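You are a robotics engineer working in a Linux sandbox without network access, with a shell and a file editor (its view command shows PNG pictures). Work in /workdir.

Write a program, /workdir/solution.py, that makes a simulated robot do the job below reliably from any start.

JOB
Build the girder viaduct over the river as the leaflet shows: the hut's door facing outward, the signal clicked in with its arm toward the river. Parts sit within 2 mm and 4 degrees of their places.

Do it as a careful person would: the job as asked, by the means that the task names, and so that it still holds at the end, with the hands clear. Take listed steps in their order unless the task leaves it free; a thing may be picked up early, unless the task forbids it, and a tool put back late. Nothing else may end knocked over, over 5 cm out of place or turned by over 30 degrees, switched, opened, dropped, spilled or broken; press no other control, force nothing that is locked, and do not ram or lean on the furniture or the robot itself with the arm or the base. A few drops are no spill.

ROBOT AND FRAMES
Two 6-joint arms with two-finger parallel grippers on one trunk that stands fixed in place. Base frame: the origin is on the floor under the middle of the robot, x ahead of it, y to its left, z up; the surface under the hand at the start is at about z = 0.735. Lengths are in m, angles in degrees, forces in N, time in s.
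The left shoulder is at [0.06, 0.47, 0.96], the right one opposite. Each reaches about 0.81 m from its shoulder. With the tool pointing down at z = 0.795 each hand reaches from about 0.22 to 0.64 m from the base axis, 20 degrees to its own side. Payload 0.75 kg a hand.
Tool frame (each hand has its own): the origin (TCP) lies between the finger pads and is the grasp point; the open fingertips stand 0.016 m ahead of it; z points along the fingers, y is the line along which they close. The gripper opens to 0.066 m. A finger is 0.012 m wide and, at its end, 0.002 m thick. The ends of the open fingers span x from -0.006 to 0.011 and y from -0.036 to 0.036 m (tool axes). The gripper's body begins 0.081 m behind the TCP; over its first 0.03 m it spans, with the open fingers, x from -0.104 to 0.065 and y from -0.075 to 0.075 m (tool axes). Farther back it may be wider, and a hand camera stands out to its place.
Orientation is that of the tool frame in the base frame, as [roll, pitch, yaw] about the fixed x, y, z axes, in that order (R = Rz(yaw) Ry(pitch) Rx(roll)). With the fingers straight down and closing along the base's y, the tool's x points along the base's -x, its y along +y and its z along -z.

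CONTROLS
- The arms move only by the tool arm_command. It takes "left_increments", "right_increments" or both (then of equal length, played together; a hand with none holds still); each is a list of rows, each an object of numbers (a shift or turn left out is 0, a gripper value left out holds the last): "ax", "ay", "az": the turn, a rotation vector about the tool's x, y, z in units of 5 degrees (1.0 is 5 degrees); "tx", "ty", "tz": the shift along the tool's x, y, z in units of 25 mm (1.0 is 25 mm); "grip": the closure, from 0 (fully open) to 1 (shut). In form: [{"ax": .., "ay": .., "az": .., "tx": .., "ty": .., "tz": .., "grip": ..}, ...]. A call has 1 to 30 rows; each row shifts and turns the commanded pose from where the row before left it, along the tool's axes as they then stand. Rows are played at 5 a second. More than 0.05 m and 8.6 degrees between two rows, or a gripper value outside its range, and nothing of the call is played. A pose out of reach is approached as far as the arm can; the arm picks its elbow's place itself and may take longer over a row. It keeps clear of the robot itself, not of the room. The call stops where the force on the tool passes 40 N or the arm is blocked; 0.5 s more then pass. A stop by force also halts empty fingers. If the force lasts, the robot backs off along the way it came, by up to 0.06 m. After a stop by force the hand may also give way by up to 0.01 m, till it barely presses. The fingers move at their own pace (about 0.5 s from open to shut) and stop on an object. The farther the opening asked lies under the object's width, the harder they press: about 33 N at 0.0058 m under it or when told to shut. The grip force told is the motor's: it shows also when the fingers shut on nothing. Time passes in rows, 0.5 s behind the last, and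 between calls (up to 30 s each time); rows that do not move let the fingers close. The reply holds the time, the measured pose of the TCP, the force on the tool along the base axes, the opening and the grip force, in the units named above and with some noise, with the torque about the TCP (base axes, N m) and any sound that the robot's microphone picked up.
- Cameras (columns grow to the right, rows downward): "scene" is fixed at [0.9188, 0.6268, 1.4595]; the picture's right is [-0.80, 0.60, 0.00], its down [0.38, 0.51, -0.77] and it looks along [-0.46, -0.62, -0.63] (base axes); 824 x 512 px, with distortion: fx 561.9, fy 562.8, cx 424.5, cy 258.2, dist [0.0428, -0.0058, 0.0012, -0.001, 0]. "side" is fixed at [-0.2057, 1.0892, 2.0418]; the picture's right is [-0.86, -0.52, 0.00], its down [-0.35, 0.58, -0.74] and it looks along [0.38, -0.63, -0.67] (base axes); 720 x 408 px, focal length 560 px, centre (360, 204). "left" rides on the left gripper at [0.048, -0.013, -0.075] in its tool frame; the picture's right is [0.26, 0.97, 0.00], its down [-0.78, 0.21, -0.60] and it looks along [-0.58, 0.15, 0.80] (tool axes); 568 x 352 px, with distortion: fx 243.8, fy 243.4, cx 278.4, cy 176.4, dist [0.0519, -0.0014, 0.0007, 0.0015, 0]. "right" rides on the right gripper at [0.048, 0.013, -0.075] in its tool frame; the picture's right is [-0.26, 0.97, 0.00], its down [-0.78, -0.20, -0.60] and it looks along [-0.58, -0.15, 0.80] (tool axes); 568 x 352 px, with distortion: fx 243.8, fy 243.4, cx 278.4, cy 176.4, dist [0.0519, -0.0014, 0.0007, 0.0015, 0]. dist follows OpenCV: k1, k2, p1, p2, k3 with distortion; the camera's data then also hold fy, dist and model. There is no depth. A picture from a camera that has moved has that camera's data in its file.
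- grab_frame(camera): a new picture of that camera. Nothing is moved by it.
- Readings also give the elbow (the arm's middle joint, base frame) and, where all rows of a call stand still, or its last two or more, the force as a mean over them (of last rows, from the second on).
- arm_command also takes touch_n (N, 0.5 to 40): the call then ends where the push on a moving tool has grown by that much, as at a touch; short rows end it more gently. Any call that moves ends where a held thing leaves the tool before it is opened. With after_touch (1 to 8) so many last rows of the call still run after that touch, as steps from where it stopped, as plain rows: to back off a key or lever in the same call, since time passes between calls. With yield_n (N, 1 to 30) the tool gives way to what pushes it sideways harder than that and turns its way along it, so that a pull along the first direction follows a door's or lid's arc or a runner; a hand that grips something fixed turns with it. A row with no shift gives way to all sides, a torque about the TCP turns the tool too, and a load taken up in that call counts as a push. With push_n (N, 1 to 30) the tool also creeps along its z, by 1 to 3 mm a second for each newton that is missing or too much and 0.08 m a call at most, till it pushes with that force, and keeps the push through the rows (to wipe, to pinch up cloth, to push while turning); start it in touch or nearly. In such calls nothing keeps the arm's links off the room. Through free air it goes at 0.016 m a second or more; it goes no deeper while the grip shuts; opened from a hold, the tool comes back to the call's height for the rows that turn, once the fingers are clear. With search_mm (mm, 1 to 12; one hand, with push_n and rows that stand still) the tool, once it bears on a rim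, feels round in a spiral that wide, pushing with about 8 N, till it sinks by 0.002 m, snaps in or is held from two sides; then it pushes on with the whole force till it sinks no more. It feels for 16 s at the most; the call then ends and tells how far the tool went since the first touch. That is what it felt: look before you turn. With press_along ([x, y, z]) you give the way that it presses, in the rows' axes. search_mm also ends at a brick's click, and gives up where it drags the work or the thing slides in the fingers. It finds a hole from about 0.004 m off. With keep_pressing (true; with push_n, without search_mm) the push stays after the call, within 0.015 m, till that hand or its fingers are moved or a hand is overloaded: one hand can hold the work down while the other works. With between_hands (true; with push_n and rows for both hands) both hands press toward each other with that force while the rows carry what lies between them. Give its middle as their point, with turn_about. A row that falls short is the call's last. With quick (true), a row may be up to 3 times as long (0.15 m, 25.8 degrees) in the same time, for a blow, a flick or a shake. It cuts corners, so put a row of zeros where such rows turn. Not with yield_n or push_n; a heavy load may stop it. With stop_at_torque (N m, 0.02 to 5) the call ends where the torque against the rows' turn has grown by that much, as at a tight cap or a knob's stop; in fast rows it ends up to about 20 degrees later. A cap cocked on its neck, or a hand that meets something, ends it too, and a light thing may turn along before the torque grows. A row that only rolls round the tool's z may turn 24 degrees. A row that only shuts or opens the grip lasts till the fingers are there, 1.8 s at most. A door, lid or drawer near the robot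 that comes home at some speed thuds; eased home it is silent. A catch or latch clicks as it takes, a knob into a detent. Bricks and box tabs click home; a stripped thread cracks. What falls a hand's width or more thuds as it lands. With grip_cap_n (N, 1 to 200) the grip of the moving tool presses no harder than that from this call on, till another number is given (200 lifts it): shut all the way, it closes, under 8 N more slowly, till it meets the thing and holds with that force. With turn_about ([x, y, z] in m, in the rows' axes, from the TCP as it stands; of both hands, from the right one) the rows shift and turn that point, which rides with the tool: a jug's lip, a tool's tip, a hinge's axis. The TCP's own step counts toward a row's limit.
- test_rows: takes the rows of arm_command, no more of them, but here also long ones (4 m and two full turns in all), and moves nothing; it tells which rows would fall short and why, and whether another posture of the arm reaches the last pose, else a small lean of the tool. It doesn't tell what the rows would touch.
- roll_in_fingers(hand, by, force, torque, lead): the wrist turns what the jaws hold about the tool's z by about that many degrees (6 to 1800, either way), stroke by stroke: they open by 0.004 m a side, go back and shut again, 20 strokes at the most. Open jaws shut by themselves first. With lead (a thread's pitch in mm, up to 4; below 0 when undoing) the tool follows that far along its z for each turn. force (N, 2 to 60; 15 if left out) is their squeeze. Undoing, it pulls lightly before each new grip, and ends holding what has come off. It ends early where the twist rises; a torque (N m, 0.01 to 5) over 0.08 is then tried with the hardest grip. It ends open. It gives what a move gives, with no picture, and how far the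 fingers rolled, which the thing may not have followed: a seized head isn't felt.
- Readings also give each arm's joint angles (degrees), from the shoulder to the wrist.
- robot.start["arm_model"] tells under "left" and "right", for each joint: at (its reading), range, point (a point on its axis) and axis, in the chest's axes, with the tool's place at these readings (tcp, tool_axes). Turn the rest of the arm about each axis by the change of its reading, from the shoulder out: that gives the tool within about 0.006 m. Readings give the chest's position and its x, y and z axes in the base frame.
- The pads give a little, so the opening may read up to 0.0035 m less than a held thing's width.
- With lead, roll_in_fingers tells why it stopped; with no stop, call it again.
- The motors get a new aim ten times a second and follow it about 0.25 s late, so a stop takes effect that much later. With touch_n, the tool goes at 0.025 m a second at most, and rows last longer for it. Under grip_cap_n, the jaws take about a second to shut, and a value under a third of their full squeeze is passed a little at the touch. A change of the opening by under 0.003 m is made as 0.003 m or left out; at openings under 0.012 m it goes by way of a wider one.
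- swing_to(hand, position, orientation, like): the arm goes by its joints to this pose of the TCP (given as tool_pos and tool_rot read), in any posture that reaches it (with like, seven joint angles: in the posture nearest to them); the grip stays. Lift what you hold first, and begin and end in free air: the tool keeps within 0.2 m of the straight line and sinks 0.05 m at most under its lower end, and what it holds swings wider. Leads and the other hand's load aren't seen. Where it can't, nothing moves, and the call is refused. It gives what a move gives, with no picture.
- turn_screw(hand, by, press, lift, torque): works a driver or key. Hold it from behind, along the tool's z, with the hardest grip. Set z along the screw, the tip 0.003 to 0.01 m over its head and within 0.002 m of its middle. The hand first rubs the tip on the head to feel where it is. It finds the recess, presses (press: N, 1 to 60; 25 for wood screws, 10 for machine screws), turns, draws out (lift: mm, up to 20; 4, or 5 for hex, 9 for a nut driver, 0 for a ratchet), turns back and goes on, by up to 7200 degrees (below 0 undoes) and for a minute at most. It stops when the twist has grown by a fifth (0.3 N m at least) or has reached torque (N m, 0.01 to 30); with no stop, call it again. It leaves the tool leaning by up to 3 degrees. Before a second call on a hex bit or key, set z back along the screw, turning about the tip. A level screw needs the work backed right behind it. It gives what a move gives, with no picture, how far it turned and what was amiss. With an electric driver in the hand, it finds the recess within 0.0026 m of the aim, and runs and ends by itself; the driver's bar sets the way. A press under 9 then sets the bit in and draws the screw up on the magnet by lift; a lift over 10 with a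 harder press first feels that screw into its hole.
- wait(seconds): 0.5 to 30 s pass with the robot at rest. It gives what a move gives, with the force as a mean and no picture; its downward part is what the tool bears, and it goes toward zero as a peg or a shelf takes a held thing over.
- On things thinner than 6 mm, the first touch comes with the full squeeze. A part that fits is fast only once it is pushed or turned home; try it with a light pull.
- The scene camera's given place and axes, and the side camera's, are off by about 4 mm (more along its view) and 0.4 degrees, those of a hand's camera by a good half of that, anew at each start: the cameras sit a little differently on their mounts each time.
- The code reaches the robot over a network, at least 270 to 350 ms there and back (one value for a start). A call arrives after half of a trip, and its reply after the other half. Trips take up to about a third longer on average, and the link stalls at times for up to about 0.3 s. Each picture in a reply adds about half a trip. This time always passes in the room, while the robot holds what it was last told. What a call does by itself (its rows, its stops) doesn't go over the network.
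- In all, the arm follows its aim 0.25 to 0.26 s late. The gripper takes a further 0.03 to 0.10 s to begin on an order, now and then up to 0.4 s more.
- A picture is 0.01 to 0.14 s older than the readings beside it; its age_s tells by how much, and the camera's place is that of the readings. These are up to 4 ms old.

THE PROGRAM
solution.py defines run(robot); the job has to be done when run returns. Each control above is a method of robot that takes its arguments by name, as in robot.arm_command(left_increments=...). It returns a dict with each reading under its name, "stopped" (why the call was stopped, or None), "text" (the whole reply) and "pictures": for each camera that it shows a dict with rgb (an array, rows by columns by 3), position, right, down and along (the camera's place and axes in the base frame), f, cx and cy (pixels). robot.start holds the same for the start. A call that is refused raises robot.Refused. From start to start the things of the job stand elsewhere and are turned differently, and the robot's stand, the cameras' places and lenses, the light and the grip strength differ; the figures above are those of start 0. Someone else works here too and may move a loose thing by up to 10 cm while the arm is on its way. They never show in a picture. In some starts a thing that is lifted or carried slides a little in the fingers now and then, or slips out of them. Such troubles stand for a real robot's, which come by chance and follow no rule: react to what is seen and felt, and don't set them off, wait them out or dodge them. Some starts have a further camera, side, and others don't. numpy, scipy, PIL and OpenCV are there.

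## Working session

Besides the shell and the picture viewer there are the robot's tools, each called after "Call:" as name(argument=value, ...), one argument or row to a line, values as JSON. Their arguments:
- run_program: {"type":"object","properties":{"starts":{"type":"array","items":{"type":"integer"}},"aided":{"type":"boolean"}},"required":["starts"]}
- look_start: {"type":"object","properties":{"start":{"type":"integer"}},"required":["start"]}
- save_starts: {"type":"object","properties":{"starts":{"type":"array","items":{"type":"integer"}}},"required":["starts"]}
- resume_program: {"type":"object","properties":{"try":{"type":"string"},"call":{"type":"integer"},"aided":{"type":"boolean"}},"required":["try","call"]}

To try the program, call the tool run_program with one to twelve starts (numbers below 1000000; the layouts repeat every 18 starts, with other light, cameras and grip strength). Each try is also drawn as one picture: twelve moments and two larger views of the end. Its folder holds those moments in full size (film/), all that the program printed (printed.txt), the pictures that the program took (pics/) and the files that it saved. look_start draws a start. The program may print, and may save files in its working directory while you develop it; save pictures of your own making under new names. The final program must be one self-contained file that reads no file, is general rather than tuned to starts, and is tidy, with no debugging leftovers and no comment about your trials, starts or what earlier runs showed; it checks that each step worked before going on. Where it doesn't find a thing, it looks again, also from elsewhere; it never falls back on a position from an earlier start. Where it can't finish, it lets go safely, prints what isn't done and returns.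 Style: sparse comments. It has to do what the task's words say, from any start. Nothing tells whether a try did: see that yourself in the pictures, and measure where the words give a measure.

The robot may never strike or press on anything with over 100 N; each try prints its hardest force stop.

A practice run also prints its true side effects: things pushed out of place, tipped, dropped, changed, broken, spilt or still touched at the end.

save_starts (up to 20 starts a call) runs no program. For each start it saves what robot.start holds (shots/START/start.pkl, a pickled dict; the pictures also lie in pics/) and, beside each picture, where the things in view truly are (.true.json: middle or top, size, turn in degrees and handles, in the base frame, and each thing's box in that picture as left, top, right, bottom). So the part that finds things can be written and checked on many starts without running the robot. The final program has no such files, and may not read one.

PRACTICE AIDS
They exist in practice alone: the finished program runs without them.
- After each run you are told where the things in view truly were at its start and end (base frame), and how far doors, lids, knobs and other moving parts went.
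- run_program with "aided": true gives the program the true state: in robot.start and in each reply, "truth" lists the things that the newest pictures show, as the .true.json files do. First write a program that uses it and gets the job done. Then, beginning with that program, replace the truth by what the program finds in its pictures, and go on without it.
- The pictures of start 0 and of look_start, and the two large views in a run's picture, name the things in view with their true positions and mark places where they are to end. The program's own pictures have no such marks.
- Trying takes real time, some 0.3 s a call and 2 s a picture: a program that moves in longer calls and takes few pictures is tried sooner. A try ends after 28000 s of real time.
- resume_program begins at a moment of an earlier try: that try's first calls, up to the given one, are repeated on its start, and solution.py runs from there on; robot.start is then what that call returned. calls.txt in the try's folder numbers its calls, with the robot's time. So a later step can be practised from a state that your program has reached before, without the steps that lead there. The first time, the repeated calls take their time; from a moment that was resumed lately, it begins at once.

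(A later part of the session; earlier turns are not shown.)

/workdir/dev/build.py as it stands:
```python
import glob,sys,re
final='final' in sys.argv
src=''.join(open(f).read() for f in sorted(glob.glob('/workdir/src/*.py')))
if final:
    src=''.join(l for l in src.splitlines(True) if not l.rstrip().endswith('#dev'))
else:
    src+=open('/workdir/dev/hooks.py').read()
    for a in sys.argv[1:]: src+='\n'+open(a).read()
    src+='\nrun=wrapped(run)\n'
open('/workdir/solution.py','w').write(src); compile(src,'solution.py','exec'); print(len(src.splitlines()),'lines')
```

Call:
run_program(
  starts=[69,70,87,88,72,83],
)

```text
start 69: the program ran to its end; ended at 1780 s after 768 calls; force stops 0; side effects: none; picture: runs/037_start69/film.png
truly, at the start (base frame, m): tall pier middle [0.481, 0.389, 0.748], turned 125.0 degrees; low pier middle [0.395, 0.383, 0.763], turned 169.0 degrees; abutment middle [0.568, -0.28, 0.78], turned 54.0 degrees; abutment middle [0.477, -0.296, 0.78], turned 115.0 degrees; long girder middle [0.595, -0.048, 0.757], turned -96.0 degrees; short girder middle [0.605, 0.238, 0.757], turned 77.0 degrees; short girder middle [0.421, -0.178, 0.757], turned 91.0 degrees; long girder middle [0.393, -0.05, 0.757], turned -90.0 degrees; short girder middle [0.444, 0.292, 0.757], turned 172.0 degrees; short girder middle [0.618, -0.395, 0.757], turned 17.0 degrees; long track deck middle [0.347, 0.179, 0.75], turned -178.0 degrees; short track deck middle [0.35, -0.325, 0.75], turned -90.0 degrees; short track deck middle [0.441, -0.403, 0.75], turned -134.0 degrees; brick hut middle [0.543, 0.186, 0.765], turned -84.0 degrees; semaphore signal middle [0.44, 0.198, 0.798], turned -90.0 degrees; green club t-shirt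 middle [0.433, -0.58, 0.765], its own corners (two of the hem, then the upper outer ends) [[0.356, -0.559, 0.737], [0.422, -0.609, 0.74], [0.421, -0.666, 0.736], [0.378, -0.491, 0.736]], the middle of its top edge [0.532, -0.605, 0.744], 18% lying open
truly, at the end (base frame, m): tall pier middle [0.504, 0.012, 0.784], turned -90.0 degrees; low pier middle [0.504, -0.112, 0.792], turned 90.0 degrees; abutment middle [0.504, -0.209, 0.81], turned -90.0 degrees; abutment middle [0.504, 0.108, 0.81], turned 90.0 degrees; long girder middle [0.518, -0.05, 0.827], turned -90.0 degrees; short girder middle [0.49, 0.057, 0.827], turned 90.0 degrees; short girder middle [0.49, -0.158, 0.827], turned -90.0 degrees; long girder middle [0.49, -0.05, 0.827], turned -90.0 degrees; short girder middle [0.518, 0.057, 0.827], turned -90.0 degrees; short girder middle [0.518, -0.158, 0.827], turned 90.0 degrees; long track deck middle [0.504, -0.051, 0.84], turned 90.0 degrees; short track deck middle [0.503, 0.056, 0.84], turned 90.0 degrees; short track deck middle [0.504, -0.158, 0.84], turned 90.0 degrees; brick hut middle [0.457, 0.108, 0.795], turned -90.0 degrees; semaphore signal middle [0.457, -0.201, 0.828], turned -90.0 degrees; green club t-shirt middle [0.433, -0.58, 0.765], its own corners (two of the hem, then the upper outer ends) [[0.356, -0.559, 0.737], [0.422, -0.609, 0.74], [0.421, -0.666, 0.736], [0.378, -0.491, 0.736]], the middle of its top edge [0.532, -0.605, 0.744], 18% lying open
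The viaduct is built.

start 70: the program ran to its end; ended at 1788 s after 790 calls; force stops 0; side effects: none; picture: runs/037_start70/film.png
truly, at the start (base frame, m): tall pier middle [0.506, 0.201, 0.78], turned 157.0 degrees; low pier middle [0.617, 0.249, 0.772], turned -107.0 degrees; abutment middle [0.517, -0.281, 0.78], turned 66.0 degrees; abutment middle [0.373, -0.429, 0.78], turned 160.0 degrees; long girder middle [0.345, -0.05, 0.757], turned -90.0 degrees; short girder middle [0.382, 0.181, 0.757], turned 145.0 degrees; short girder middle [0.346, -0.27, 0.757], turned 19.0 degrees; long girder middle [0.393, -0.05, 0.757], turned -90.0 degrees; short girder middle [0.393, 0.09, 0.757], turned -90.0 degrees; short girder middle [0.31, -0.149, 0.757], turned -90.0 degrees; long track deck middle [0.528, 0.335, 0.749], turned 175.0 degrees; short track deck middle [0.574, -0.427, 0.75], turned -169.0 degrees; short track deck middle [0.354, -0.332, 0.75], turned -6.0 degrees; brick hut middle [0.36, 0.297, 0.765], turned -64.0 degrees; semaphore signal middle [0.44, 0.198, 0.798], turned -90.0 degrees; green club t-shirt middle [0.433, -0.58, 0.765], its own corners (two of the hem, then the upper outer ends) [[0.356, -0.559, 0.737], [0.422, -0.609, 0.74], [0.421, -0.666, 0.736], [0.378, -0.491, 0.736]], the middle of its top edge [0.532, -0.605, 0.744], 18% lying open
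truly, at the end (base frame, m): tall pier middle [0.504, 0.012, 0.784], turned -90.0 degrees; low pier middle [0.504, -0.113, 0.792], turned 90.0 degrees; abutment middle [0.504, -0.208, 0.81], turned -90.0 degrees; abutment middle [0.505, 0.108, 0.81], turned 90.0 degrees; long girder middle [0.518, -0.05, 0.827], turned -90.0 degrees; short girder middle [0.518, 0.057, 0.827], turned 90.0 degrees; short girder middle [0.518, -0.157, 0.827], turned -90.0 degrees; long girder middle [0.49, -0.05, 0.827], turned -90.0 degrees; short girder middle [0.49, 0.057, 0.827], turned 90.0 degrees; short girder middle [0.49, -0.158, 0.827], turned 90.0 degrees; long track deck middle [0.504, -0.05, 0.84], turned 90.0 degrees; short track deck middle [0.504, -0.157, 0.84], turned 90.0 degrees; short track deck middle [0.504, 0.057, 0.84], turned -90.0 degrees; brick hut middle [0.458, 0.108, 0.795], turned -90.0 degrees; semaphore signal middle [0.457, -0.201, 0.828], turned -90.0 degrees; green club t-shirt middle [0.433, -0.58, 0.765], its own corners (two of the hem, then the upper outer ends) [[0.356, -0.559, 0.737], [0.422, -0.609, 0.74], [0.421, -0.666, 0.736], [0.378, -0.491, 0.736]], the middle of its top edge [0.532, -0.605, 0.744], 18% lying open
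Trying again: the abutment slipped out of the right hand
The viaduct is built.

start 87: the program ran to its end; ended at 1757 s after 791 calls; force stops 0; side effects: none; picture: runs/037_start87/film.png
truly, at the start (base frame, m): tall pier middle [0.481, 0.389, 0.748], turned 125.0 degrees; low pier middle [0.395, 0.383, 0.763], turned 169.0 degrees; abutment middle [0.568, -0.28, 0.78], turned 54.0 degrees; abutment middle [0.477, -0.296, 0.78], turned 115.0 degrees; long girder middle [0.595, -0.048, 0.757], turned -96.0 degrees; short girder middle [0.605, 0.238, 0.757], turned 77.0 degrees; short girder middle [0.421, -0.178, 0.757], turned 91.0 degrees; long girder middle [0.393, -0.05, 0.757], turned -90.0 degrees; short girder middle [0.444, 0.292, 0.757], turned 172.0 degrees; short girder middle [0.618, -0.395, 0.757], turned 17.0 degrees; long track deck middle [0.347, 0.179, 0.75], turned -178.0 degrees; short track deck middle [0.35, -0.325, 0.75], turned -90.0 degrees; short track deck middle [0.441, -0.403, 0.75], turned -134.0 degrees; brick hut middle [0.543, 0.186, 0.765], turned -84.0 degrees; semaphore signal middle [0.44, 0.198, 0.798], turned -90.0 degrees; green club t-shirt middle [0.433, -0.58, 0.765], its own corners (two of the hem, then the upper outer ends) [[0.356, -0.559, 0.737], [0.422, -0.609, 0.74], [0.421, -0.666, 0.736], [0.378, -0.491, 0.736]], the middle of its top edge [0.532, -0.605, 0.744], 18% lying open
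truly, at the end (base frame, m): tall pier middle [0.505, 0.011, 0.784], turned -90.0 degrees; low pier middle [0.504, -0.113, 0.792], turned -90.0 degrees; abutment middle [0.504, -0.209, 0.81], turned -90.0 degrees; abutment middle [0.504, 0.108, 0.81], turned 90.0 degrees; long girder middle [0.49, -0.051, 0.827], turned 90.0 degrees; short girder middle [0.49, 0.056, 0.827], turned 90.0 degrees; short girder middle [0.49, -0.158, 0.827], turned 90.0 degrees; long girder middle [0.518, -0.051, 0.827], turned -90.0 degrees; short girder middle [0.518, 0.056, 0.827], turned -90.0 degrees; short girder middle [0.518, -0.158, 0.827], turned 90.0 degrees; long track deck middle [0.504, -0.05, 0.84], turned 90.0 degrees; short track deck middle [0.504, 0.056, 0.84], turned 90.0 degrees; short track deck middle [0.504, -0.158, 0.84], turned -90.0 degrees; brick hut middle [0.457, 0.107, 0.795], turned -90.0 degrees; semaphore signal middle [0.457, -0.201, 0.828], turned -90.0 degrees; green club t-shirt middle [0.433, -0.58, 0.765], its own corners (two of the hem, then the upper outer ends) [[0.356, -0.559, 0.737], [0.422, -0.609, 0.74], [0.421, -0.666, 0.736], [0.378, -0.491, 0.736]], the middle of its top edge [0.532, -0.605, 0.744], 18% lying open
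The viaduct is built.

start 88: the program ran to its end; ended at 1513 s after 647 calls; force stops 0; side effects: none; picture: runs/037_start88/film.png
truly, at the start (base frame, m): tall pier middle [0.506, 0.201, 0.78], turned 157.0 degrees; low pier middle [0.617, 0.249, 0.772], turned -107.0 degrees; abutment middle [0.517, -0.281, 0.78], turned 66.0 degrees; abutment middle [0.373, -0.429, 0.78], turned 160.0 degrees; long girder middle [0.345, -0.05, 0.757], turned -90.0 degrees; short girder middle [0.382, 0.181, 0.757], turned 145.0 degrees; short girder middle [0.346, -0.27, 0.757], turned 19.0 degrees; long girder middle [0.393, -0.05, 0.757], turned -90.0 degrees; short girder middle [0.393, 0.09, 0.757], turned -90.0 degrees; short girder middle [0.31, -0.149, 0.757], turned -90.0 degrees; long track deck middle [0.528, 0.335, 0.749], turned 175.0 degrees; short track deck middle [0.574, -0.427, 0.75], turned -169.0 degrees; short track deck middle [0.354, -0.332, 0.75], turned -6.0 degrees; brick hut middle [0.36, 0.297, 0.765], turned -64.0 degrees; semaphore signal middle [0.44, 0.198, 0.798], turned -90.0 degrees; river scene middle [0.505, -0.05, 0.766], turned -90.0 degrees
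truly, at the end (base frame, m): tall pier middle [0.504, 0.011, 0.784], turned -90.0 degrees; low pier middle [0.504, -0.112, 0.792], turned 90.0 degrees; abutment middle [0.504, -0.208, 0.81], turned -90.0 degrees; abutment middle [0.505, 0.108, 0.81], turned 90.0 degrees; long girder middle [0.518, -0.05, 0.827], turned -90.0 degrees; short girder middle [0.519, 0.057, 0.827], turned 89.0 degrees; short girder middle [0.518, -0.158, 0.827], turned 90.0 degrees; long girder middle [0.49, -0.05, 0.827], turned -90.0 degrees; short girder middle [0.491, 0.056, 0.827], turned 89.0 degrees; short girder middle [0.49, -0.157, 0.827], turned -90.0 degrees; long track deck middle [0.504, -0.05, 0.84], turned -90.0 degrees; short track deck middle [0.505, -0.158, 0.84], turned -90.0 degrees; short track deck middle [0.504, 0.057, 0.84], turned -90.0 degrees; brick hut middle [0.458, 0.108, 0.795], turned -90.0 degrees; semaphore signal middle [0.457, -0.201, 0.828], turned -90.0 degrees; green club t-shirt middle [0.433, -0.58, 0.765], its own corners (two of the hem, then the upper outer ends) [[0.356, -0.559, 0.737], [0.422, -0.609, 0.74], [0.421, -0.666, 0.736], [0.378, -0.491, 0.736]], the middle of its top edge [0.532, -0.605, 0.744], 18% lying open
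The viaduct is built.

start 72: the program ran to its end; ended at 2004 s after 890 calls; force stops 0; side effects: none; picture: runs/037_start72/film.png
truly, at the start (base frame, m): tall pier middle [0.504, 0.39, 0.748], turned -85.0 degrees; low pier middle [0.608, 0.317, 0.772], turned 1.0 degrees; abutment middle [0.635, -0.29, 0.78], turned 90.0 degrees; abutment middle [0.572, -0.402, 0.78], turned 165.0 degrees; long girder middle [0.445, -0.05, 0.757], turned -90.0 degrees; short girder middle [0.402, 0.051, 0.757], turned -76.0 degrees; short girder middle [0.419, -0.155, 0.757], turned -84.0 degrees; long girder middle [0.493, -0.05, 0.757], turned -90.0 degrees; short girder middle [0.502, 0.238, 0.757], turned 71.0 degrees; short girder middle [0.721, -0.335, 0.757], turned -67.0 degrees; long track deck middle [0.442, 0.243, 0.75], turned -90.0 degrees; short track deck middle [0.472, -0.328, 0.75], turned -90.0 degrees; short track deck middle [0.444, -0.412, 0.75], turned -179.0 degrees; brick hut middle [0.726, 0.212, 0.765], turned -17.0 degrees; semaphore signal middle [0.54, 0.198, 0.798], turned -90.0 degrees; river scene middle [0.605, -0.05, 0.766], turned -90.0 degrees
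truly, at the end (base frame, m): tall pier middle [0.605, 0.012, 0.784], turned 90.0 degrees; low pier middle [0.605, -0.112, 0.792], turned -90.0 degrees; abutment middle [0.605, -0.208, 0.81], turned -90.0 degrees; abutment middle [0.605, 0.108, 0.81], turned 90.0 degrees; long girder middle [0.619, -0.05, 0.827], turned -90.0 degrees; short girder middle [0.591, 0.057, 0.827], turned -90.0 degrees; short girder middle [0.619, -0.158, 0.827], turned 90.0 degrees; long girder middle [0.591, -0.05, 0.827], turned -90.0 degrees; short girder middle [0.619, 0.058, 0.827], turned 90.0 degrees; short girder middle [0.591, -0.157, 0.827], turned 90.0 degrees; long track deck middle [0.605, -0.05, 0.84], turned -90.0 degrees; short track deck middle [0.605, 0.057, 0.84], turned 90.0 degrees; short track deck middle [0.605, -0.157, 0.84], turned 90.0 degrees; brick hut middle [0.558, 0.108, 0.795], turned -90.0 degrees; semaphore signal middle [0.558, -0.201, 0.828], turned -90.0 degrees; green club t-shirt middle [0.534, -0.58, 0.765], its own corners (two of the hem, then the upper outer ends) [[0.456, -0.559, 0.737], [0.522, -0.609, 0.74], [0.521, -0.666, 0.736], [0.478, -0.491, 0.736]], the middle of its top edge [0.632, -0.605, 0.744], 18% lying open
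The viaduct is built.

start 83: the program ran to its end; ended at 2653 s after 1117 calls; force stops 0; side effects: none; picture: runs/037_start83/film.png
truly, at the start (base frame, m): tall pier middle [0.535, 0.461, 0.78], turned 166.0 degrees; low pier middle [0.676, 0.528, 0.772], turned 149.0 degrees; abutment middle [0.717, -0.166, 0.78], turned 14.0 degrees; abutment middle [0.634, -0.093, 0.78], turned 97.0 degrees; long girder middle [0.445, 0.15, 0.757], turned -90.0 degrees; short girder middle [0.445, 0.29, 0.757], turned -90.0 degrees; short girder middle [0.41, 0.047, 0.757], turned -108.0 degrees; long girder middle [0.493, 0.15, 0.757], turned -90.0 degrees; short girder middle [0.41, 0.511, 0.757], turned -96.0 degrees; short girder middle [0.508, -0.048, 0.757], turned 73.0 degrees; long track deck middle [0.455, 0.43, 0.75], turned -90.0 degrees; short track deck middle [0.45, -0.125, 0.75], turned -90.0 degrees; short track deck middle [0.529, -0.212, 0.75], turned -84.0 degrees; brick hut middle [0.518, 0.573, 0.751], turned -80.0 degrees; semaphore signal middle [0.54, 0.398, 0.798], turned -90.0 degrees; green club t-shirt middle [0.533, -0.38, 0.765], its own corners (two of the hem, then the upper outer ends) [[0.456, -0.359, 0.737], [0.522, -0.409, 0.74], [0.521, -0.466, 0.736], [0.478, -0.291, 0.736]], the middle of its top edge [0.632, -0.405, 0.744], 18% lying open
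truly, at the end (base frame, m): tall pier middle [0.605, 0.212, 0.784], turned -90.0 degrees; low pier middle [0.605, 0.088, 0.792], turned 90.0 degrees; abutment middle [0.605, 0.308, 0.81], turned 90.0 degrees; abutment middle [0.605, -0.008, 0.81], turned -90.0 degrees; long girder middle [0.591, 0.15, 0.827], turned -90.0 degrees; short girder middle [0.591, 0.257, 0.827], turned -90.0 degrees; short girder middle [0.618, 0.043, 0.827], turned -90.0 degrees; long girder middle [0.619, 0.15, 0.827], turned -90.0 degrees; short girder middle [0.618, 0.257, 0.827], turned -90.0 degrees; short girder middle [0.59, 0.043, 0.827], turned 90.0 degrees; long track deck middle [0.605, 0.151, 0.84], turned -90.0 degrees; short track deck middle [0.605, 0.256, 0.84], turned -90.0 degrees; short track deck middle [0.604, 0.042, 0.84], turned 90.0 degrees; brick hut middle [0.558, 0.308, 0.795], turned -90.0 degrees; semaphore signal middle [0.558, -0.001, 0.828], turned -91.0 degrees; green club t-shirt middle [0.533, -0.38, 0.765], its own corners (two of the hem, then the upper outer ends) [[0.456, -0.359, 0.737], [0.522, -0.409, 0.74], [0.521, -0.466, 0.736], [0.478, -0.291, 0.736]], the middle of its top edge [0.632, -0.405, 0.744], 18% lying open
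The viaduct is built.
```

View /workdir/runs/037_start69/film.png

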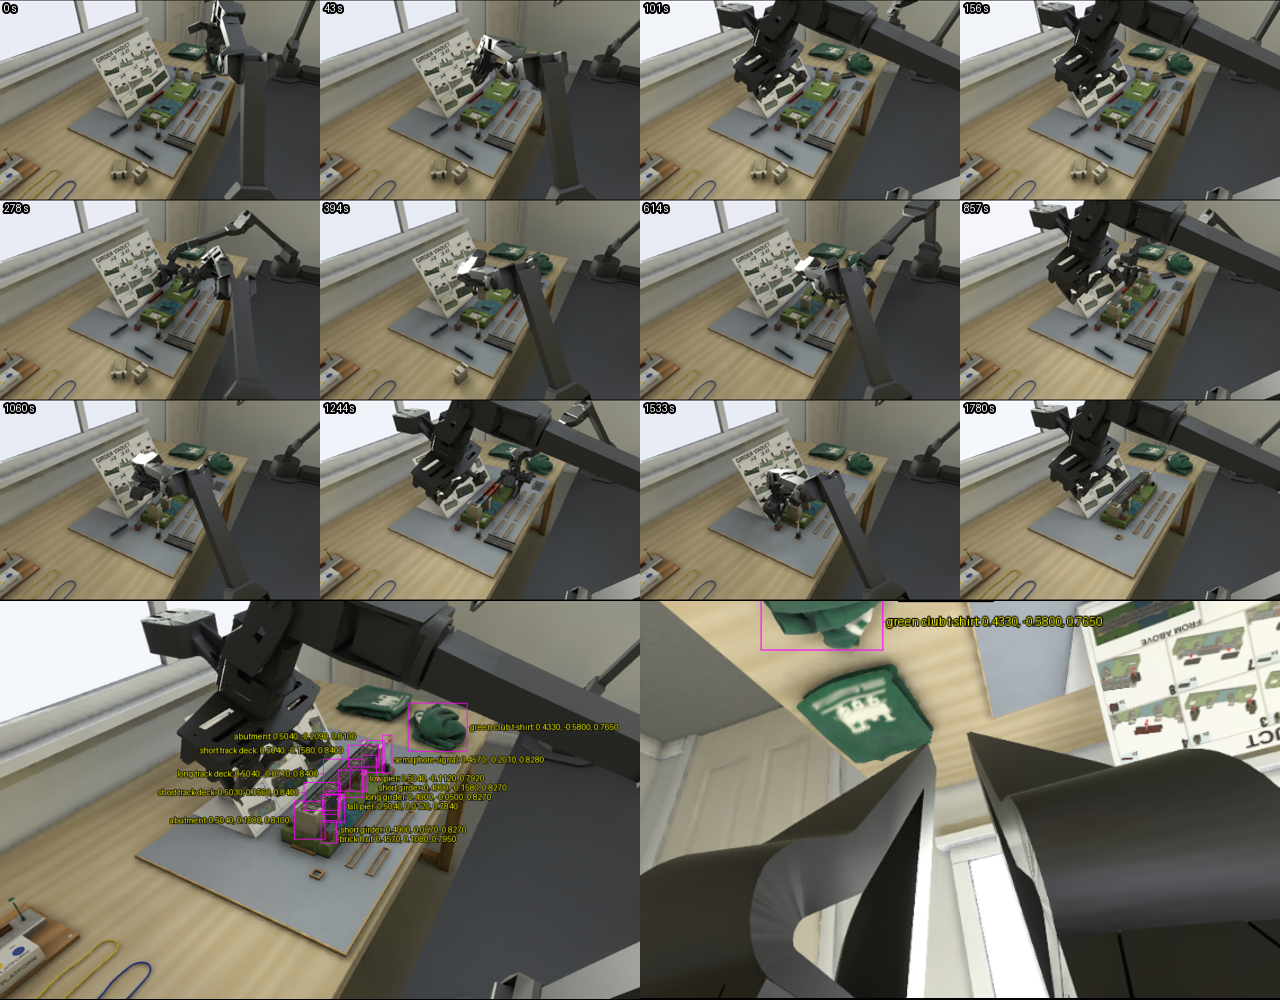

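```bash
cd /workdir; grep -h -E "TROUBLE|BUG|vetted|aside|end, MB" runs/037_start*/log.txt | cut -c1-200; python dev/build.py final && python dev/lint.py && wc -l solution.py && sed -n 1,460p solution.py
```

```text
  69   239  314 vetted long girder 0 True
  77   279  343 PLAN [0] long girder aside r w8 c[0, 0, 11] > lean 0 tilt 30 lee 15 elb 93 gap 7 cost 11.2
  90   313  370 PLAN [0] long girder aside r w7 c[1, 0, 11] > lean 0 tilt 30 lee 32 elb 104 gap 7 cost 0.8
 768  1780 1902 end, MB 522 cpu 168.27 {'arm_command': 1297, 'wait': 181, 'grab_frame': 107}
 189   493  451 TROUBLE the abutment slipped out of the right hand
 790  1788 1755 end, MB 480 cpu 170.95 {'arm_command': 1265, 'wait': 178, 'grab_frame': 112}
  53   133  113 vetted hut 9 False
 890  2004 2092 end, MB 440 cpu 239.18 {'arm_command': 1488, 'wait': 205, 'grab_frame': 120}
1117  2653 2833 end, MB 456 cpu 319.73 {'arm_command': 1956, 'wait': 266, 'grab_frame': 160}
  55   159  254 vetted long girder 0 True
  63   212  292 PLAN [0] long girder aside r w8 c[0, 0, 11] > lean 4 tilt 30 lee 16 elb 93 gap 7 cost 14.8
  74   237  313 PLAN [0] long girder aside r w7 c[1, 0, 9] > lean 0 tilt 30 lee 9 elb 130 gap 7 cost 1.6
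 791  1757 1879 end, MB 465 cpu 163.13 {'arm_command': 1275, 'wait': 187, 'grab_frame': 107}
 647  1513 1453 end, MB 448 cpu 142.12 {'arm_command': 1054, 'wait': 142, 'grab_frame': 93}
2546 lines
unused names [('__len__', [561])]
undefined []
unread attrs []
2546 lines; >125: []
comments 58 docstrings 128
2546 solution.py
"""Builds the girder viaduct. Lengths are in mm and angles in radians, unless a name says otherwise."""
import itertools

import cv2
import numpy as np
from scipy.optimize import linprog, nnls
from scipy.spatial import ConvexHull
from scipy.spatial.transform import Rotation

DEG = np.pi / 180
UP = np.array([0.0, 0.0, 1.0])
HANDS = ("left", "right")


# ---------------------------------------------------------------- rigid motions

def unit(v):
    return v / (np.linalg.norm(v, axis=-1, keepdims=True) + 1e-12)


def rot(axis, angle):
    """Rotation matrices about the x (0), y (1) or z (2) axis."""
    angle = np.asarray(angle, float)
    R = np.zeros(angle.shape + (3, 3))
    i, j = (axis + 1) % 3, (axis + 2) % 3
    R[..., axis, axis] = 1
    R[..., i, i] = R[..., j, j] = np.cos(angle)
    R[..., j, i] = np.sin(angle)
    R[..., i, j] = -R[..., j, i]
    return R


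def expm(w):
    return Rotation.from_rotvec(w).as_matrix()


def logm(R):
    return Rotation.from_matrix(R).as_rotvec()


def frame(R, p=(0, 0, 0)):
    R = np.eye(3) if R is None else np.asarray(R)
    p = np.asarray(p, float)
    T = np.zeros(np.broadcast_shapes(R.shape[:-2], p.shape[:-1]) + (4, 4))
    T[..., :3, :3], T[..., :3, 3], T[..., 3, 3] = R, p, 1
    return T


def inv(T):
    R = np.swapaxes(T[..., :3, :3], -1, -2)
    return frame(R, -(R @ T[..., :3, 3:])[..., 0])


def apply(T, points):
    return points @ np.swapaxes(T[..., :3, :3], -1, -2) + T[..., None, :3, 3]


def shifted(T, d):
    T = T.copy()
    T[..., :3, 3] += d
    return T


def nudged(T, d):
    """T shifted by d[:3] and turned about its own origin by d[3:], both in the outer frame."""
    return frame(expm(d[3:]) @ T[:3, :3], T[:3, 3] + d[:3])


def offset(A, B):
    """The d for which nudged(A, d) is B."""
    return np.r_[B[:3, 3] - A[:3, 3], logm(B[:3, :3] @ A[:3, :3].T)]


def carry(r):
    """Turns a nudge at one point into the same motion at a point r further on."""
    A = np.eye(6)
    A[:3, 3:] = np.cross(np.eye(3), r).T
    return A


def twice(R):
    return np.kron(np.eye(2), R)


def spread(mm, deg):
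    return np.diag(np.r_[np.broadcast_to(mm, 3), np.broadcast_to(deg, 3) * DEG] ** 2)


def squared(R):
    u, _, v = np.linalg.svd(R)
    return u @ v


# ---------------------------------------------------------------- materials

COLOURS = {  # as they look from above, beside a mat of this grey
    "mat": (128, 133, 140), "wood": (140, 110, 77), "card": (200, 198, 188), "grass": (118, 138, 77),
    "bush": (93, 121, 74), "water": (75, 114, 125), "plaster": (204, 201, 193), "mud": (66, 59, 56),
    "stone": (150, 143, 118), "cap": (180, 175, 158), "red": (175, 84, 66), "blue": (108, 124, 137),
    "ballast": (104, 102, 98), "sleeper": (64, 54, 50), "rail": (150, 145, 135), "iron": (62, 66, 70),
    "black": (42, 41, 40), "brick": (150, 86, 68), "slate": (70, 74, 75), "door": (72, 104, 78),
    "white": (220, 218, 214), "finger": (62, 62, 62), "table": (196, 176, 132),
}
MATERIALS = list(COLOURS)
SIDE_SHADE = -0.7


def tone_of(rgb):
    """Log brightness, redness and blueness: differences of these hardly depend on the light."""
    r, g, b = np.moveaxis(np.log(np.maximum(rgb, 0) + np.float32(10)), -1, 0)
    return np.stack([0.3 * r + 0.5 * g + 0.2 * b, r - g, b - g], -1)


TONES = tone_of(np.array(list(COLOURS.values()), float))


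# ---------------------------------------------------------------- solid models

CORNERS = np.array(list(itertools.product((0, 1), repeat=3)))
FACES = np.array([(0, 1, 3, 2), (4, 6, 7, 5), (0, 4, 5, 1), (2, 3, 7, 6), (0, 2, 6, 4), (1, 5, 7, 3)])
EDGES = np.array([(a, a | bit) for bit in (4, 2, 1) for a in range(8) if not a & bit])


def box(x, y, z):
    """Corners of a box; a plain number stands for a width centred on 0."""
    spans = [sorted(s) if np.ndim(s) else (-s / 2, s / 2) for s in (x, y, z)]
    return np.array([[spans[k][c[k]] for k in range(3)] for c in CORNERS], float)


def loft(x0, y0, z0, x1, y1, z1):
    """A solid between two level rectangles."""
    v = box(x0, y0, (z0, z0))
    v[1::2] = box(x1, y1, (z1, z1))[1::2]
    return v


def about(centre, width):
    return centre - width / 2, centre + width / 2


def planes_of(solids):
    quads = solids[:, FACES]
    n = unit(np.cross(quads[:, :, 2] - quads[:, :, 0], quads[:, :, 3] - quads[:, :, 1]))
    middle = quads.mean(2)
    n *= np.sign(((middle - solids.mean(1)[:, None]) * n).sum(-1))[..., None]
    return n, (n * middle).sum(-1)


class Model:
    """A union of six-faced convex solids, each given as (corners, material[, has edges worth tracking])."""

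    def __init__(self, pieces, step=1.5):
        self.solids = np.array([p[0] for p in pieces])
        self.material = np.array([MATERIALS.index(p[1]) for p in pieces])
        self.normals, self.offsets = planes_of(self.solids)
        self.low, self.high = self.solids.min((0, 1)), self.solids.max((0, 1))
        self.middle = (self.low + self.high) / 2
        self.radius = np.linalg.norm(self.high - self.middle)
        self.step = step
        self.sample_edges([len(p) < 3 or p[2] for p in pieces])
        self.sample_faces()

    def inside(self, points):
        """The material at each point, or -1."""
        out = np.full(len(points), -1)
        for n, d, m in zip(self.normals, self.offsets, self.material):
            out[(points @ n.T < d).all(1)] = m
        return out

    def sample_edges(self, tracked):
        rows = []
        for s in np.nonzero(tracked)[0]:
            for a, b in EDGES:
                length = np.linalg.norm(self.solids[s, a] - self.solids[s, b])
                count = int(length / self.step) if length > 2.4 else 0
                rows += [(s, a, b, (k + 0.5) / count, k, min(k + 0.5, count - k - 0.5) * length / count)
                         for k in range(count)]
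        rows = np.array(rows, float).reshape(-1, 6)
        s, a, b = rows[:, :3].astype(int).T
        A, B = self.solids[s, a], self.solids[s, b]
        points, along = A + (B - A) * rows[:, 3:4], unit(B - A)
        u = unit(np.cross(along, np.eye(3)[np.abs(along).argmin(1)]))
        turn = (np.arange(24) + 0.5) * np.pi / 12
        ring = u[:, None] * np.cos(turn)[:, None] + np.cross(along, u)[:, None] * np.sin(turn)[:, None]
        around = np.array([self.inside((points[:, None] + r * ring).reshape(-1, 3)).reshape(-1, 24) for r in (0.1, 0.8, 2.5)])
        filled = (around >= 0).sum(2)
        mixed = np.where(around < 0, 99, around).min(2) != around.max(2)
        shows = mixed | (np.abs(filled - 12) > 1)
        keep = (filled[0] > 0) & (filled[0] < 24) & shows[0] & (mixed[1] | shows[2])  # a thin ledge hardly shows
        key = np.round(points / (0.6 * self.step)) @ (1, 1e3, 1e6) + np.abs(along).argmax(1) / 4
        keep = np.nonzero(keep)[0]
        keep = np.sort(keep[np.unique(key[keep], return_index=True)[1]])
        self.points, self.along = points[keep], along[keep]
        self.rank, self.to_end = rows[keep, 4].astype(int), rows[keep, 5]
        self.line = np.unique(rows[keep, :3] @ (64, 8, 1), return_inverse=True)[1]

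    def sample_faces(self):
        rng = np.random.default_rng(0)
        quads = self.solids[:, FACES].reshape(-1, 4, 3)
        area = np.linalg.norm(np.cross(quads[:, 2] - quads[:, 0], quads[:, 3] - quads[:, 1]), axis=1)
        face = rng.choice(len(quads), 2500, p=area / area.sum())
        q, (a, b) = quads[face], rng.random((2, 2500, 1))
        points = (q[:, 0] * (1 - a) + q[:, 1] * a) * (1 - b) + (q[:, 3] * (1 - a) + q[:, 2] * a) * b
        normal = self.normals.reshape(-1, 3)[face]
        outer = np.nonzero(self.inside(points + 0.1 * normal) < 0)[0][:900]
        self.skin, self.skin_normal = points[outer], normal[outer]
        self.skin_material = self.material[face[outer] // 6]


class Stage:
    """Posed models as one camera sees them, perhaps added to another stage; casts rays through pixels."""

    def __init__(self, view, posed, backdrop=None):
        self.view = view
        world = inv(view.pose)
        rows = []
        for model, T in posed:
            T = world @ T
            normals = model.normals @ T[:3, :3].T
            rows.append((apply(T, model.solids), normals, model.offsets + normals @ T[:3, 3], model.material))
        solids, normals, offsets, material = map(np.concatenate, zip(*rows))
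        z = solids[..., 2:]
        near = z.min((1, 2)) < 1
        xy = solids[..., :2] / np.maximum(z, 1e-3)
        low, high = xy.min(1), xy.max(1)
        low[near], high[near] = -9, 9
        keep = (z.max((1, 2)) > 1) & (low < 1.5).all(1) & (high > -1.5).all(1)
        self.tables = [np.float32(table[keep]) for table in (low, high, normals, offsets, material)]
        if backdrop:
            self.tables = [np.concatenate(pair) for pair in zip(self.tables, backdrop.tables)]
        self.low, self.high, self.normals, self.offsets, material = self.tables
        self.material = np.r_[material, -1].astype(int)

    def cast(self, pixels):
        """For each pixel the depth, the solid and the face that it shows (solid -1: none)."""
        rays = self.view.rays(pixels).astype(np.float32)
        x, y = rays[:, :1], rays[:, 1:2]
        some = np.nonzero(((self.high >= rays[:, :2].min(0, initial=9)) & (self.low <= rays[:, :2].max(0, initial=-9))).all(1))[0]
        low, high = self.low[some].T, self.high[some].T
        i, s = np.nonzero((x >= low[0]) & (x <= high[0]) & (y >= low[1]) & (y <= high[1]))
        s = some[s]
        slope = np.einsum("nfk,nk->nf", self.normals[s], rays[i]) + np.float32(1e-9)
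        t = self.offsets[s] / slope
        entry = np.where(slope < 0, t, -1e9)
        face = entry.argmax(1)
        entry = entry[np.arange(len(s)), face]
        hit = np.nonzero((entry < np.where(slope > 0, t, 1e9).min(1)) & (entry > 1))[0]
        hit = hit[np.argsort(-entry[hit])]
        depth, solid, side = np.full(len(rays), 1e5), np.full(len(rays), -1), np.zeros(len(rays), int)
        depth[i[hit]], solid[i[hit]], side[i[hit]] = entry[hit], s[hit], face[hit]
        return depth, solid, side

    def tones(self, solid, side):
        """The expected tone of these faces, lit from above; zero where nothing is modelled."""
        tone = TONES[self.material[solid]].copy()
        if len(self.normals):
            tone[:, 0] += SIDE_SHADE * (1 - np.maximum(self.normals[solid, side] @ self.view.pose[2, :3], 0))
        return tone * (solid >= 0)[:, None]


# ---------------------------------------------------------------- the kit

MAT, TABLE = 744.0, 735.0
SIDES = (-1, 1)
GAUGE = 14  # girders, slots and pin holes lie this far from the middle line
POCKETS = {  # middle, rim height and size, in the river scene's frame
    "hut": ((-158, -47, 36), (30.5, 20.5)), "near abutment": ((-158, 0, 36), (38.5, 52.5)),
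    "tall pier": ((-62, 0, 10), (22.5, 46.5)), "low pier": ((62, 0, 26), (22.5, 46.5)),
    "signal": ((158, -47, 36), (14.5, 14.5)), "far abutment": ((158, 0, 36), (38.5, 52.5)),
}
POCKET_DEPTH = 6
PITCH = 8.0  # of the sleepers
HOLDER = (-240, -65, 0)  # the signal's, on the board


def river_scene():
    profile = [(-186, 36), (-128, 36), (-92, 10), (14, 10), (42, 26), (90, 26), (128, 36), (186, 36)]
    pieces = [(box(372, 124, (0, 4)), "black")]
    for (x0, z0), (x1, z1) in zip(profile, profile[1:]):
        skin, y = "water" if z0 == z1 == 10 else "grass", -62
        for (u, v, _), (length, width) in POCKETS.values():
            if x0 < u < x1:
                xs, ys = about(u, length), about(v, width)
                pieces += [(box((x0, x1), (y, ys[0]), (4, z0)), skin), (box((x0, xs[0]), ys, (4, z0)), skin),
                           (box((xs[1], x1), ys, (4, z0)), skin),
                           (box(xs, ys, (3, z0 - POCKET_DEPTH + 0.1)), "mud" if skin == "water" else "plaster")]
                y = ys[1]
        rest = box((x0, x1), (y, 62), (4, z0))
        rest[5::2, 2] = z1
        pieces.append((rest, skin))
    for x, y, z, r in ((-166, 52, 36, 6.5), (-112, 50, 24, 6), (-120, -47, 30, 5), (30, -50, 19, 5.5),
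                       (108, 52, 31, 7), (150, 50, 36, 6.5)):
        pieces.append((loft(about(x, 2.2 * r), about(y, 2.2 * r), z - 3, about(x, 1.3 * r), about(y, 1.3 * r), z + 1.5 * r),
                       "bush", False))
    return pieces


def rim(x, y, length, width, height):
    return [piece for s in SIDES for piece in (
        (box(about(x, length + 7), about(y + s * (width / 2 + 1.75), 3.5), (0, height)), "wood"),
        (box(about(x + s * (length / 2 + 1.75), 3.5), about(y, width), (0, height)), "wood"))]


def baseboard():
    """The mat with its holders and cleats, in the river scene's frame."""
    pieces = [(box(760, (-205, 315), (TABLE - MAT, -1)), "wood"), (box(752, (-201, 311), (-1, 0)), "mat")]
    for x, length in ((-140, 87), (0, 122), (140, 87)):
        pieces += rim(x, -160, length + 2.4, 10.4, 4) + rim(x, -112, length + 2.4, 10.4, 4)
    for s in SIDES:
        pieces += [(box(224, about(s * 66.5, 8), (0, 5)), "wood"), (box(about(s * 190.5, 8), 68, (0, 5)), "wood")]
    return pieces + rim(*HOLDER[:2], 16.4, 16.4, 6)


def leaflet():
    return [(loft(420, (116, 119), 0, 420, (281, 284), 246), "card"),
            (loft(330, (119, 290), 0, 330, (281, 290), 240), "card")]


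def pier(height):
    seat = height - 6
    pieces = [(box(21.8, 45.8, (0, 9)), "stone"), (loft(20.6, 44.6, 9, 18.4, 42.4, seat - 5), "stone"),
              (box(28, 52, (seat - 5, seat)), "cap"), (box(28, 19, (seat, height)), "cap")]
    for s in SIDES:
        pieces += [(box(28, (s * 18.5, s * 26), (seat, height)), "cap"),
                   (box(1.2, about(s * GAUGE, 9), (seat, height - 1)), "cap")]
    return pieces


def abutment():
    """Its step faces along x."""
    pieces = [(box(38, 52, (0, 40)), "stone"), (box((-19, 7), 52, (40, 66)), "stone"), (box((7, 19), 19, (40, 46)), "stone")]
    for s in SIDES:
        pieces += [(box((7, 19), (s * 18.5, s * 26), (40, 46)), "stone"), (box((-19, 7), (s * 21, s * 26), (66, 72)), "cap"),
                   (box(about(4 * s - 6, 3), 30, (66, 67.3)), "sleeper"),
                   (box((-19, 7), about(s * 8.75, 1), (67.3, 69.5)), "rail", False)]
    return pieces


def girder(length, paint):
    return [(solid, paint) for solid in (
        loft(length - 2.2, 5.8, 0, length, 8, 1.2), box(length, 8, (1.2, 2.2)), box(length, 7.6, (2.2, 18.8)),
        box(length, 8, (18.8, 20)), box(2.8, 2.8, (20, 26)))]


def deck(length, sleepers):
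    pieces = [(box(length, 40, (0, 6)), "ballast")]
    for s in SIDES:
        pieces += [(box(length, (s * 20, s * 22), (0, 12)), "iron"), (box(4.8, about(s * GAUGE, 4.8), (-0.05, 6.05)), "black"),
                   (box(length, about(s * 8.75, 1), (7.2, 9.5)), "rail", False)]
    return pieces + [(box(about(PITCH * (k - (sleepers - 1) / 2), 3), 30, (6, 7.2)), "sleeper") for k in range(sleepers)]


def hut():
    """Its door faces along -y."""
    return [(box(30, 20, (0, 30)), "brick"), (loft(32, 22, 30, 32, 0.05, 38), "slate"),
            (box(about(10, 4), about(3, 4), (33, 43)), "brick"), (box((-11, -2), (-10.3, -10), (6, 27.5)), "door"),
            (box((2.7, 12.3), (-10.3, -10), (15, 26.4)), "white"), (box((3.9, 11.1), (-10.4, -10), (16.2, 25.2)), "slate", False)]


def signal():
    """Its arm points along -x."""
    return [(box(14, 14, (0, 26)), "black"), (loft(5, 5, 26, 3.6, 3.6, 108), "white"),
            (loft(3.2, 3.2, 108, 0.2, 0.2, 118), "black"), (box((-22.3, 7), (-3.5, -2), (96, 102)), "red"),
            (box((-18.2, -15), (-3.6, -1.9), (95.9, 102.1)), "white")]


def finger(side):
    """One finger of a shut gripper, in the tool's frame."""
    def section(z):
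        t = (16 - z) / 58
        return -1.6 - 21.6 * t, 8.4 + 11.6 * t, (side * 6.24 * t, side * (3.5 + 17 * t))

    tip, fork, waist, root = (section(z) for z in (16, -6, -42, -54))
    solids = [loft(fork[:2], fork[2], -6, tip[:2], tip[2], 16),
              loft((waist[0], -13.7), waist[2], -42, (fork[0], 3.1), fork[2], -6),
              loft((10, waist[1]), waist[2], -42, (3.1, fork[1]), fork[2], -6),
              loft((root[0], -19), root[2], -54, (waist[0], -13.7), waist[2], -42),
              loft((15, 29), (side * 6, side * 25), -50, (10, 21.5), (side * 5.5, side * 21.5), -41),
              box((19, 29), (side * 6.5, side * 25.5), (-58, -50)), box((-28, 22), (side * 7, side * 26), (-81, -54))]
    return [(solid, "finger", k < 3) for k, solid in enumerate(solids)]


def palm(side):
    """The gripper behind its fingers, in the tool's frame: rail, motor, camera and camera bracket."""
    return [(solid, "finger", False) for solid in (
        box((-28, 22), 152, (-105, -81)), box((-26, 26), 50, (-222, -105)),
        box((43, 66), about(-13 * side, 24), (-97, -69)), loft((-98, -26), 46, -150, (-105, -66), 46, -94))]


def link(length, thickness):
    return Model([(box((-25, length + 25), thickness, thickness), "finger", False)])


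MODELS = {kind: Model(pieces) for kind, pieces in {
    "river scene": river_scene(), "tall pier": pier(72), "low pier": pier(56), "abutment": abutment(),
    "long girder": girder(122, "red"), "short girder": girder(87, "blue"), "long deck": deck(123, 14),
    "short deck": deck(87, 10), "hut": hut(), "signal": signal()}.items()}
MODELS.update(board=Model(baseboard(), 3), leaflet=Model(leaflet(), 5))
KIT = {"tall pier": 1, "low pier": 1, "abutment": 2, "long girder": 2, "short girder": 4, "long deck": 1,
       "short deck": 2, "hut": 1, "signal": 1}
TWINS = {kind: frame(rot(2, [0] if kind in ("abutment", "hut", "signal") else [0, np.pi])) for kind in KIT}
HOLDS = {  # the axis along which the fingers close, the width there, and the points to pinch
    "abutment": [(1, 52, [(-6, 0, 56), (-6, 0, 44), (-8, 0, 30), (8, 0, 33), (0, 0, 16)]),
                 (0, 26, [(-6, y, 56) for y in (-13, 0, 13)]), (0, 38, [(0, y, z) for y in (-15, 15) for z in (16, 30)])],
    "hut": [(0, 30, [(0, 0, 21), (0, 0, 10)]), (1, 20, [(x, 0, z) for x in (-7, 0, 7) for z in (10, 21)])],
    "signal": [(axis, width, [(0, 0, z) for z in zs]) for axis in (0, 1) for width, zs in ((14, [17]), (4.5, [40, 60, 82]))],
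}
for name, top in (("tall pier", 72), ("low pier", 56)):
    HOLDS[name] = [(0, 28, [(0, 0, top - 7)]), (1, 52, [(0, 0, top - 6.5)]), (1, 43.8, [(0, 0, 18)]),
                   (0, 19.5, [(0, y, z) for y in (-11, 11) for z in (18, top - 26)])]
for name, xs in (("long", (-50, -36, -24, -12, 0, 12, 24, 36, 50)), ("short", (-33, -22, -11, 0, 11, 22, 33))):
    HOLDS[name + " girder"] = [(1, 8, [(x, 0, 11) for x in xs]), (2, 20, [(x, 0, 10) for x in xs if abs(x) > 20])]
    HOLDS[name + " deck"] = [(1, 44, [(x, 0, 5.5) for x in xs])]
LEAFLET = [(kind, frame(rot(2, turn * DEG), place)) for kind, place, turn in [
    ("tall pier", (-62, 0, 4), 0), ("low pier", (62, 0, 20), 0), ("abutment", (-158, 0, 30), 0), ("abutment", (158, 0, 30), 180),
    *[("long girder", (0, v, 70), 0) for v in (GAUGE, -GAUGE)],
    *[("short girder", (u, v, 70), 0) for u in (-106.8, 106.8) for v in (GAUGE, -GAUGE)],
    ("long deck", (0, 0, 90), 0), ("short deck", (-106.8, 0, 90), 0), ("short deck", (106.8, 0, 90), 0),
    ("hut", (-158, -47, 30), 0), ("signal", (158, -47, 30), 0)]]
BEARERS = {4: (0, 1), 5: (0, 1), 6: (0, 2), 7: (0, 2), 8: (1, 3), 9: (1, 3), 10: (4, 5), 11: (6, 7), 12: (8, 9)}  # by step
FINGERS = {s: Model(finger(s)) for s in SIDES}
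PALMS = {"left": Model(palm(1)), "right": Model(palm(-1))}
UPPER_ARM, FOREARM = link(306, 70), link(300, 56)
COLUMN = Model([(box(150, 150, (-130, 40)), "finger", False)])


def filling(model):
    points = np.random.default_rng(0).uniform(model.low, model.high, (6000, 3))
    return points[model.inside(points) >= 0]


def resting_poses(kind):
    """The ways in which a part can lie, upright first, each with its centre over the origin and its angle of tipping."""
    centre = FILLING[kind].mean(0)
    corners = MODELS[kind].solids[MODELS[kind].material != MATERIALS.index("black") if "deck" in kind else ...].reshape(-1, 3)
    rests, downs = [], []
    for down in sorted(ConvexHull(corners).equations[:, :3], key=lambda n: n[2]):
        R = Rotation.align_vectors([-UP], [down])[0].as_matrix()
        points = (corners - centre) @ R.T
        height = -points[:, 2].min()
        sole = ConvexHull(points[points[:, 2] < 0.05 - height, :2], qhull_options="QJ")
        tipping = np.arctan2(-sole.equations[:, 2].max(), height)
        if tipping > 3 * DEG and all(down @ known < 0.99 for known in downs):
            downs += list(TWINS[kind][:, :3, :3] @ down)
            rests.append((frame(R, height * UP - R @ centre), tipping))
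    return rests


FILLING = {kind: filling(MODELS[kind]) for kind in KIT}
RESTS = {kind: resting_poses(kind) for kind in KIT}


# ---------------------------------------------------------------- pictures and edges

BINS = 8  # of edge directions
SPACING = 3.5  # pixels between the points on an edge
CHANNELS = np.array([[0.3, 0.5, 0.2], [0.9, -0.9, 0.0], [-0.3, -0.3, 0.6]], np.float32)


def given_pose(picture):
```

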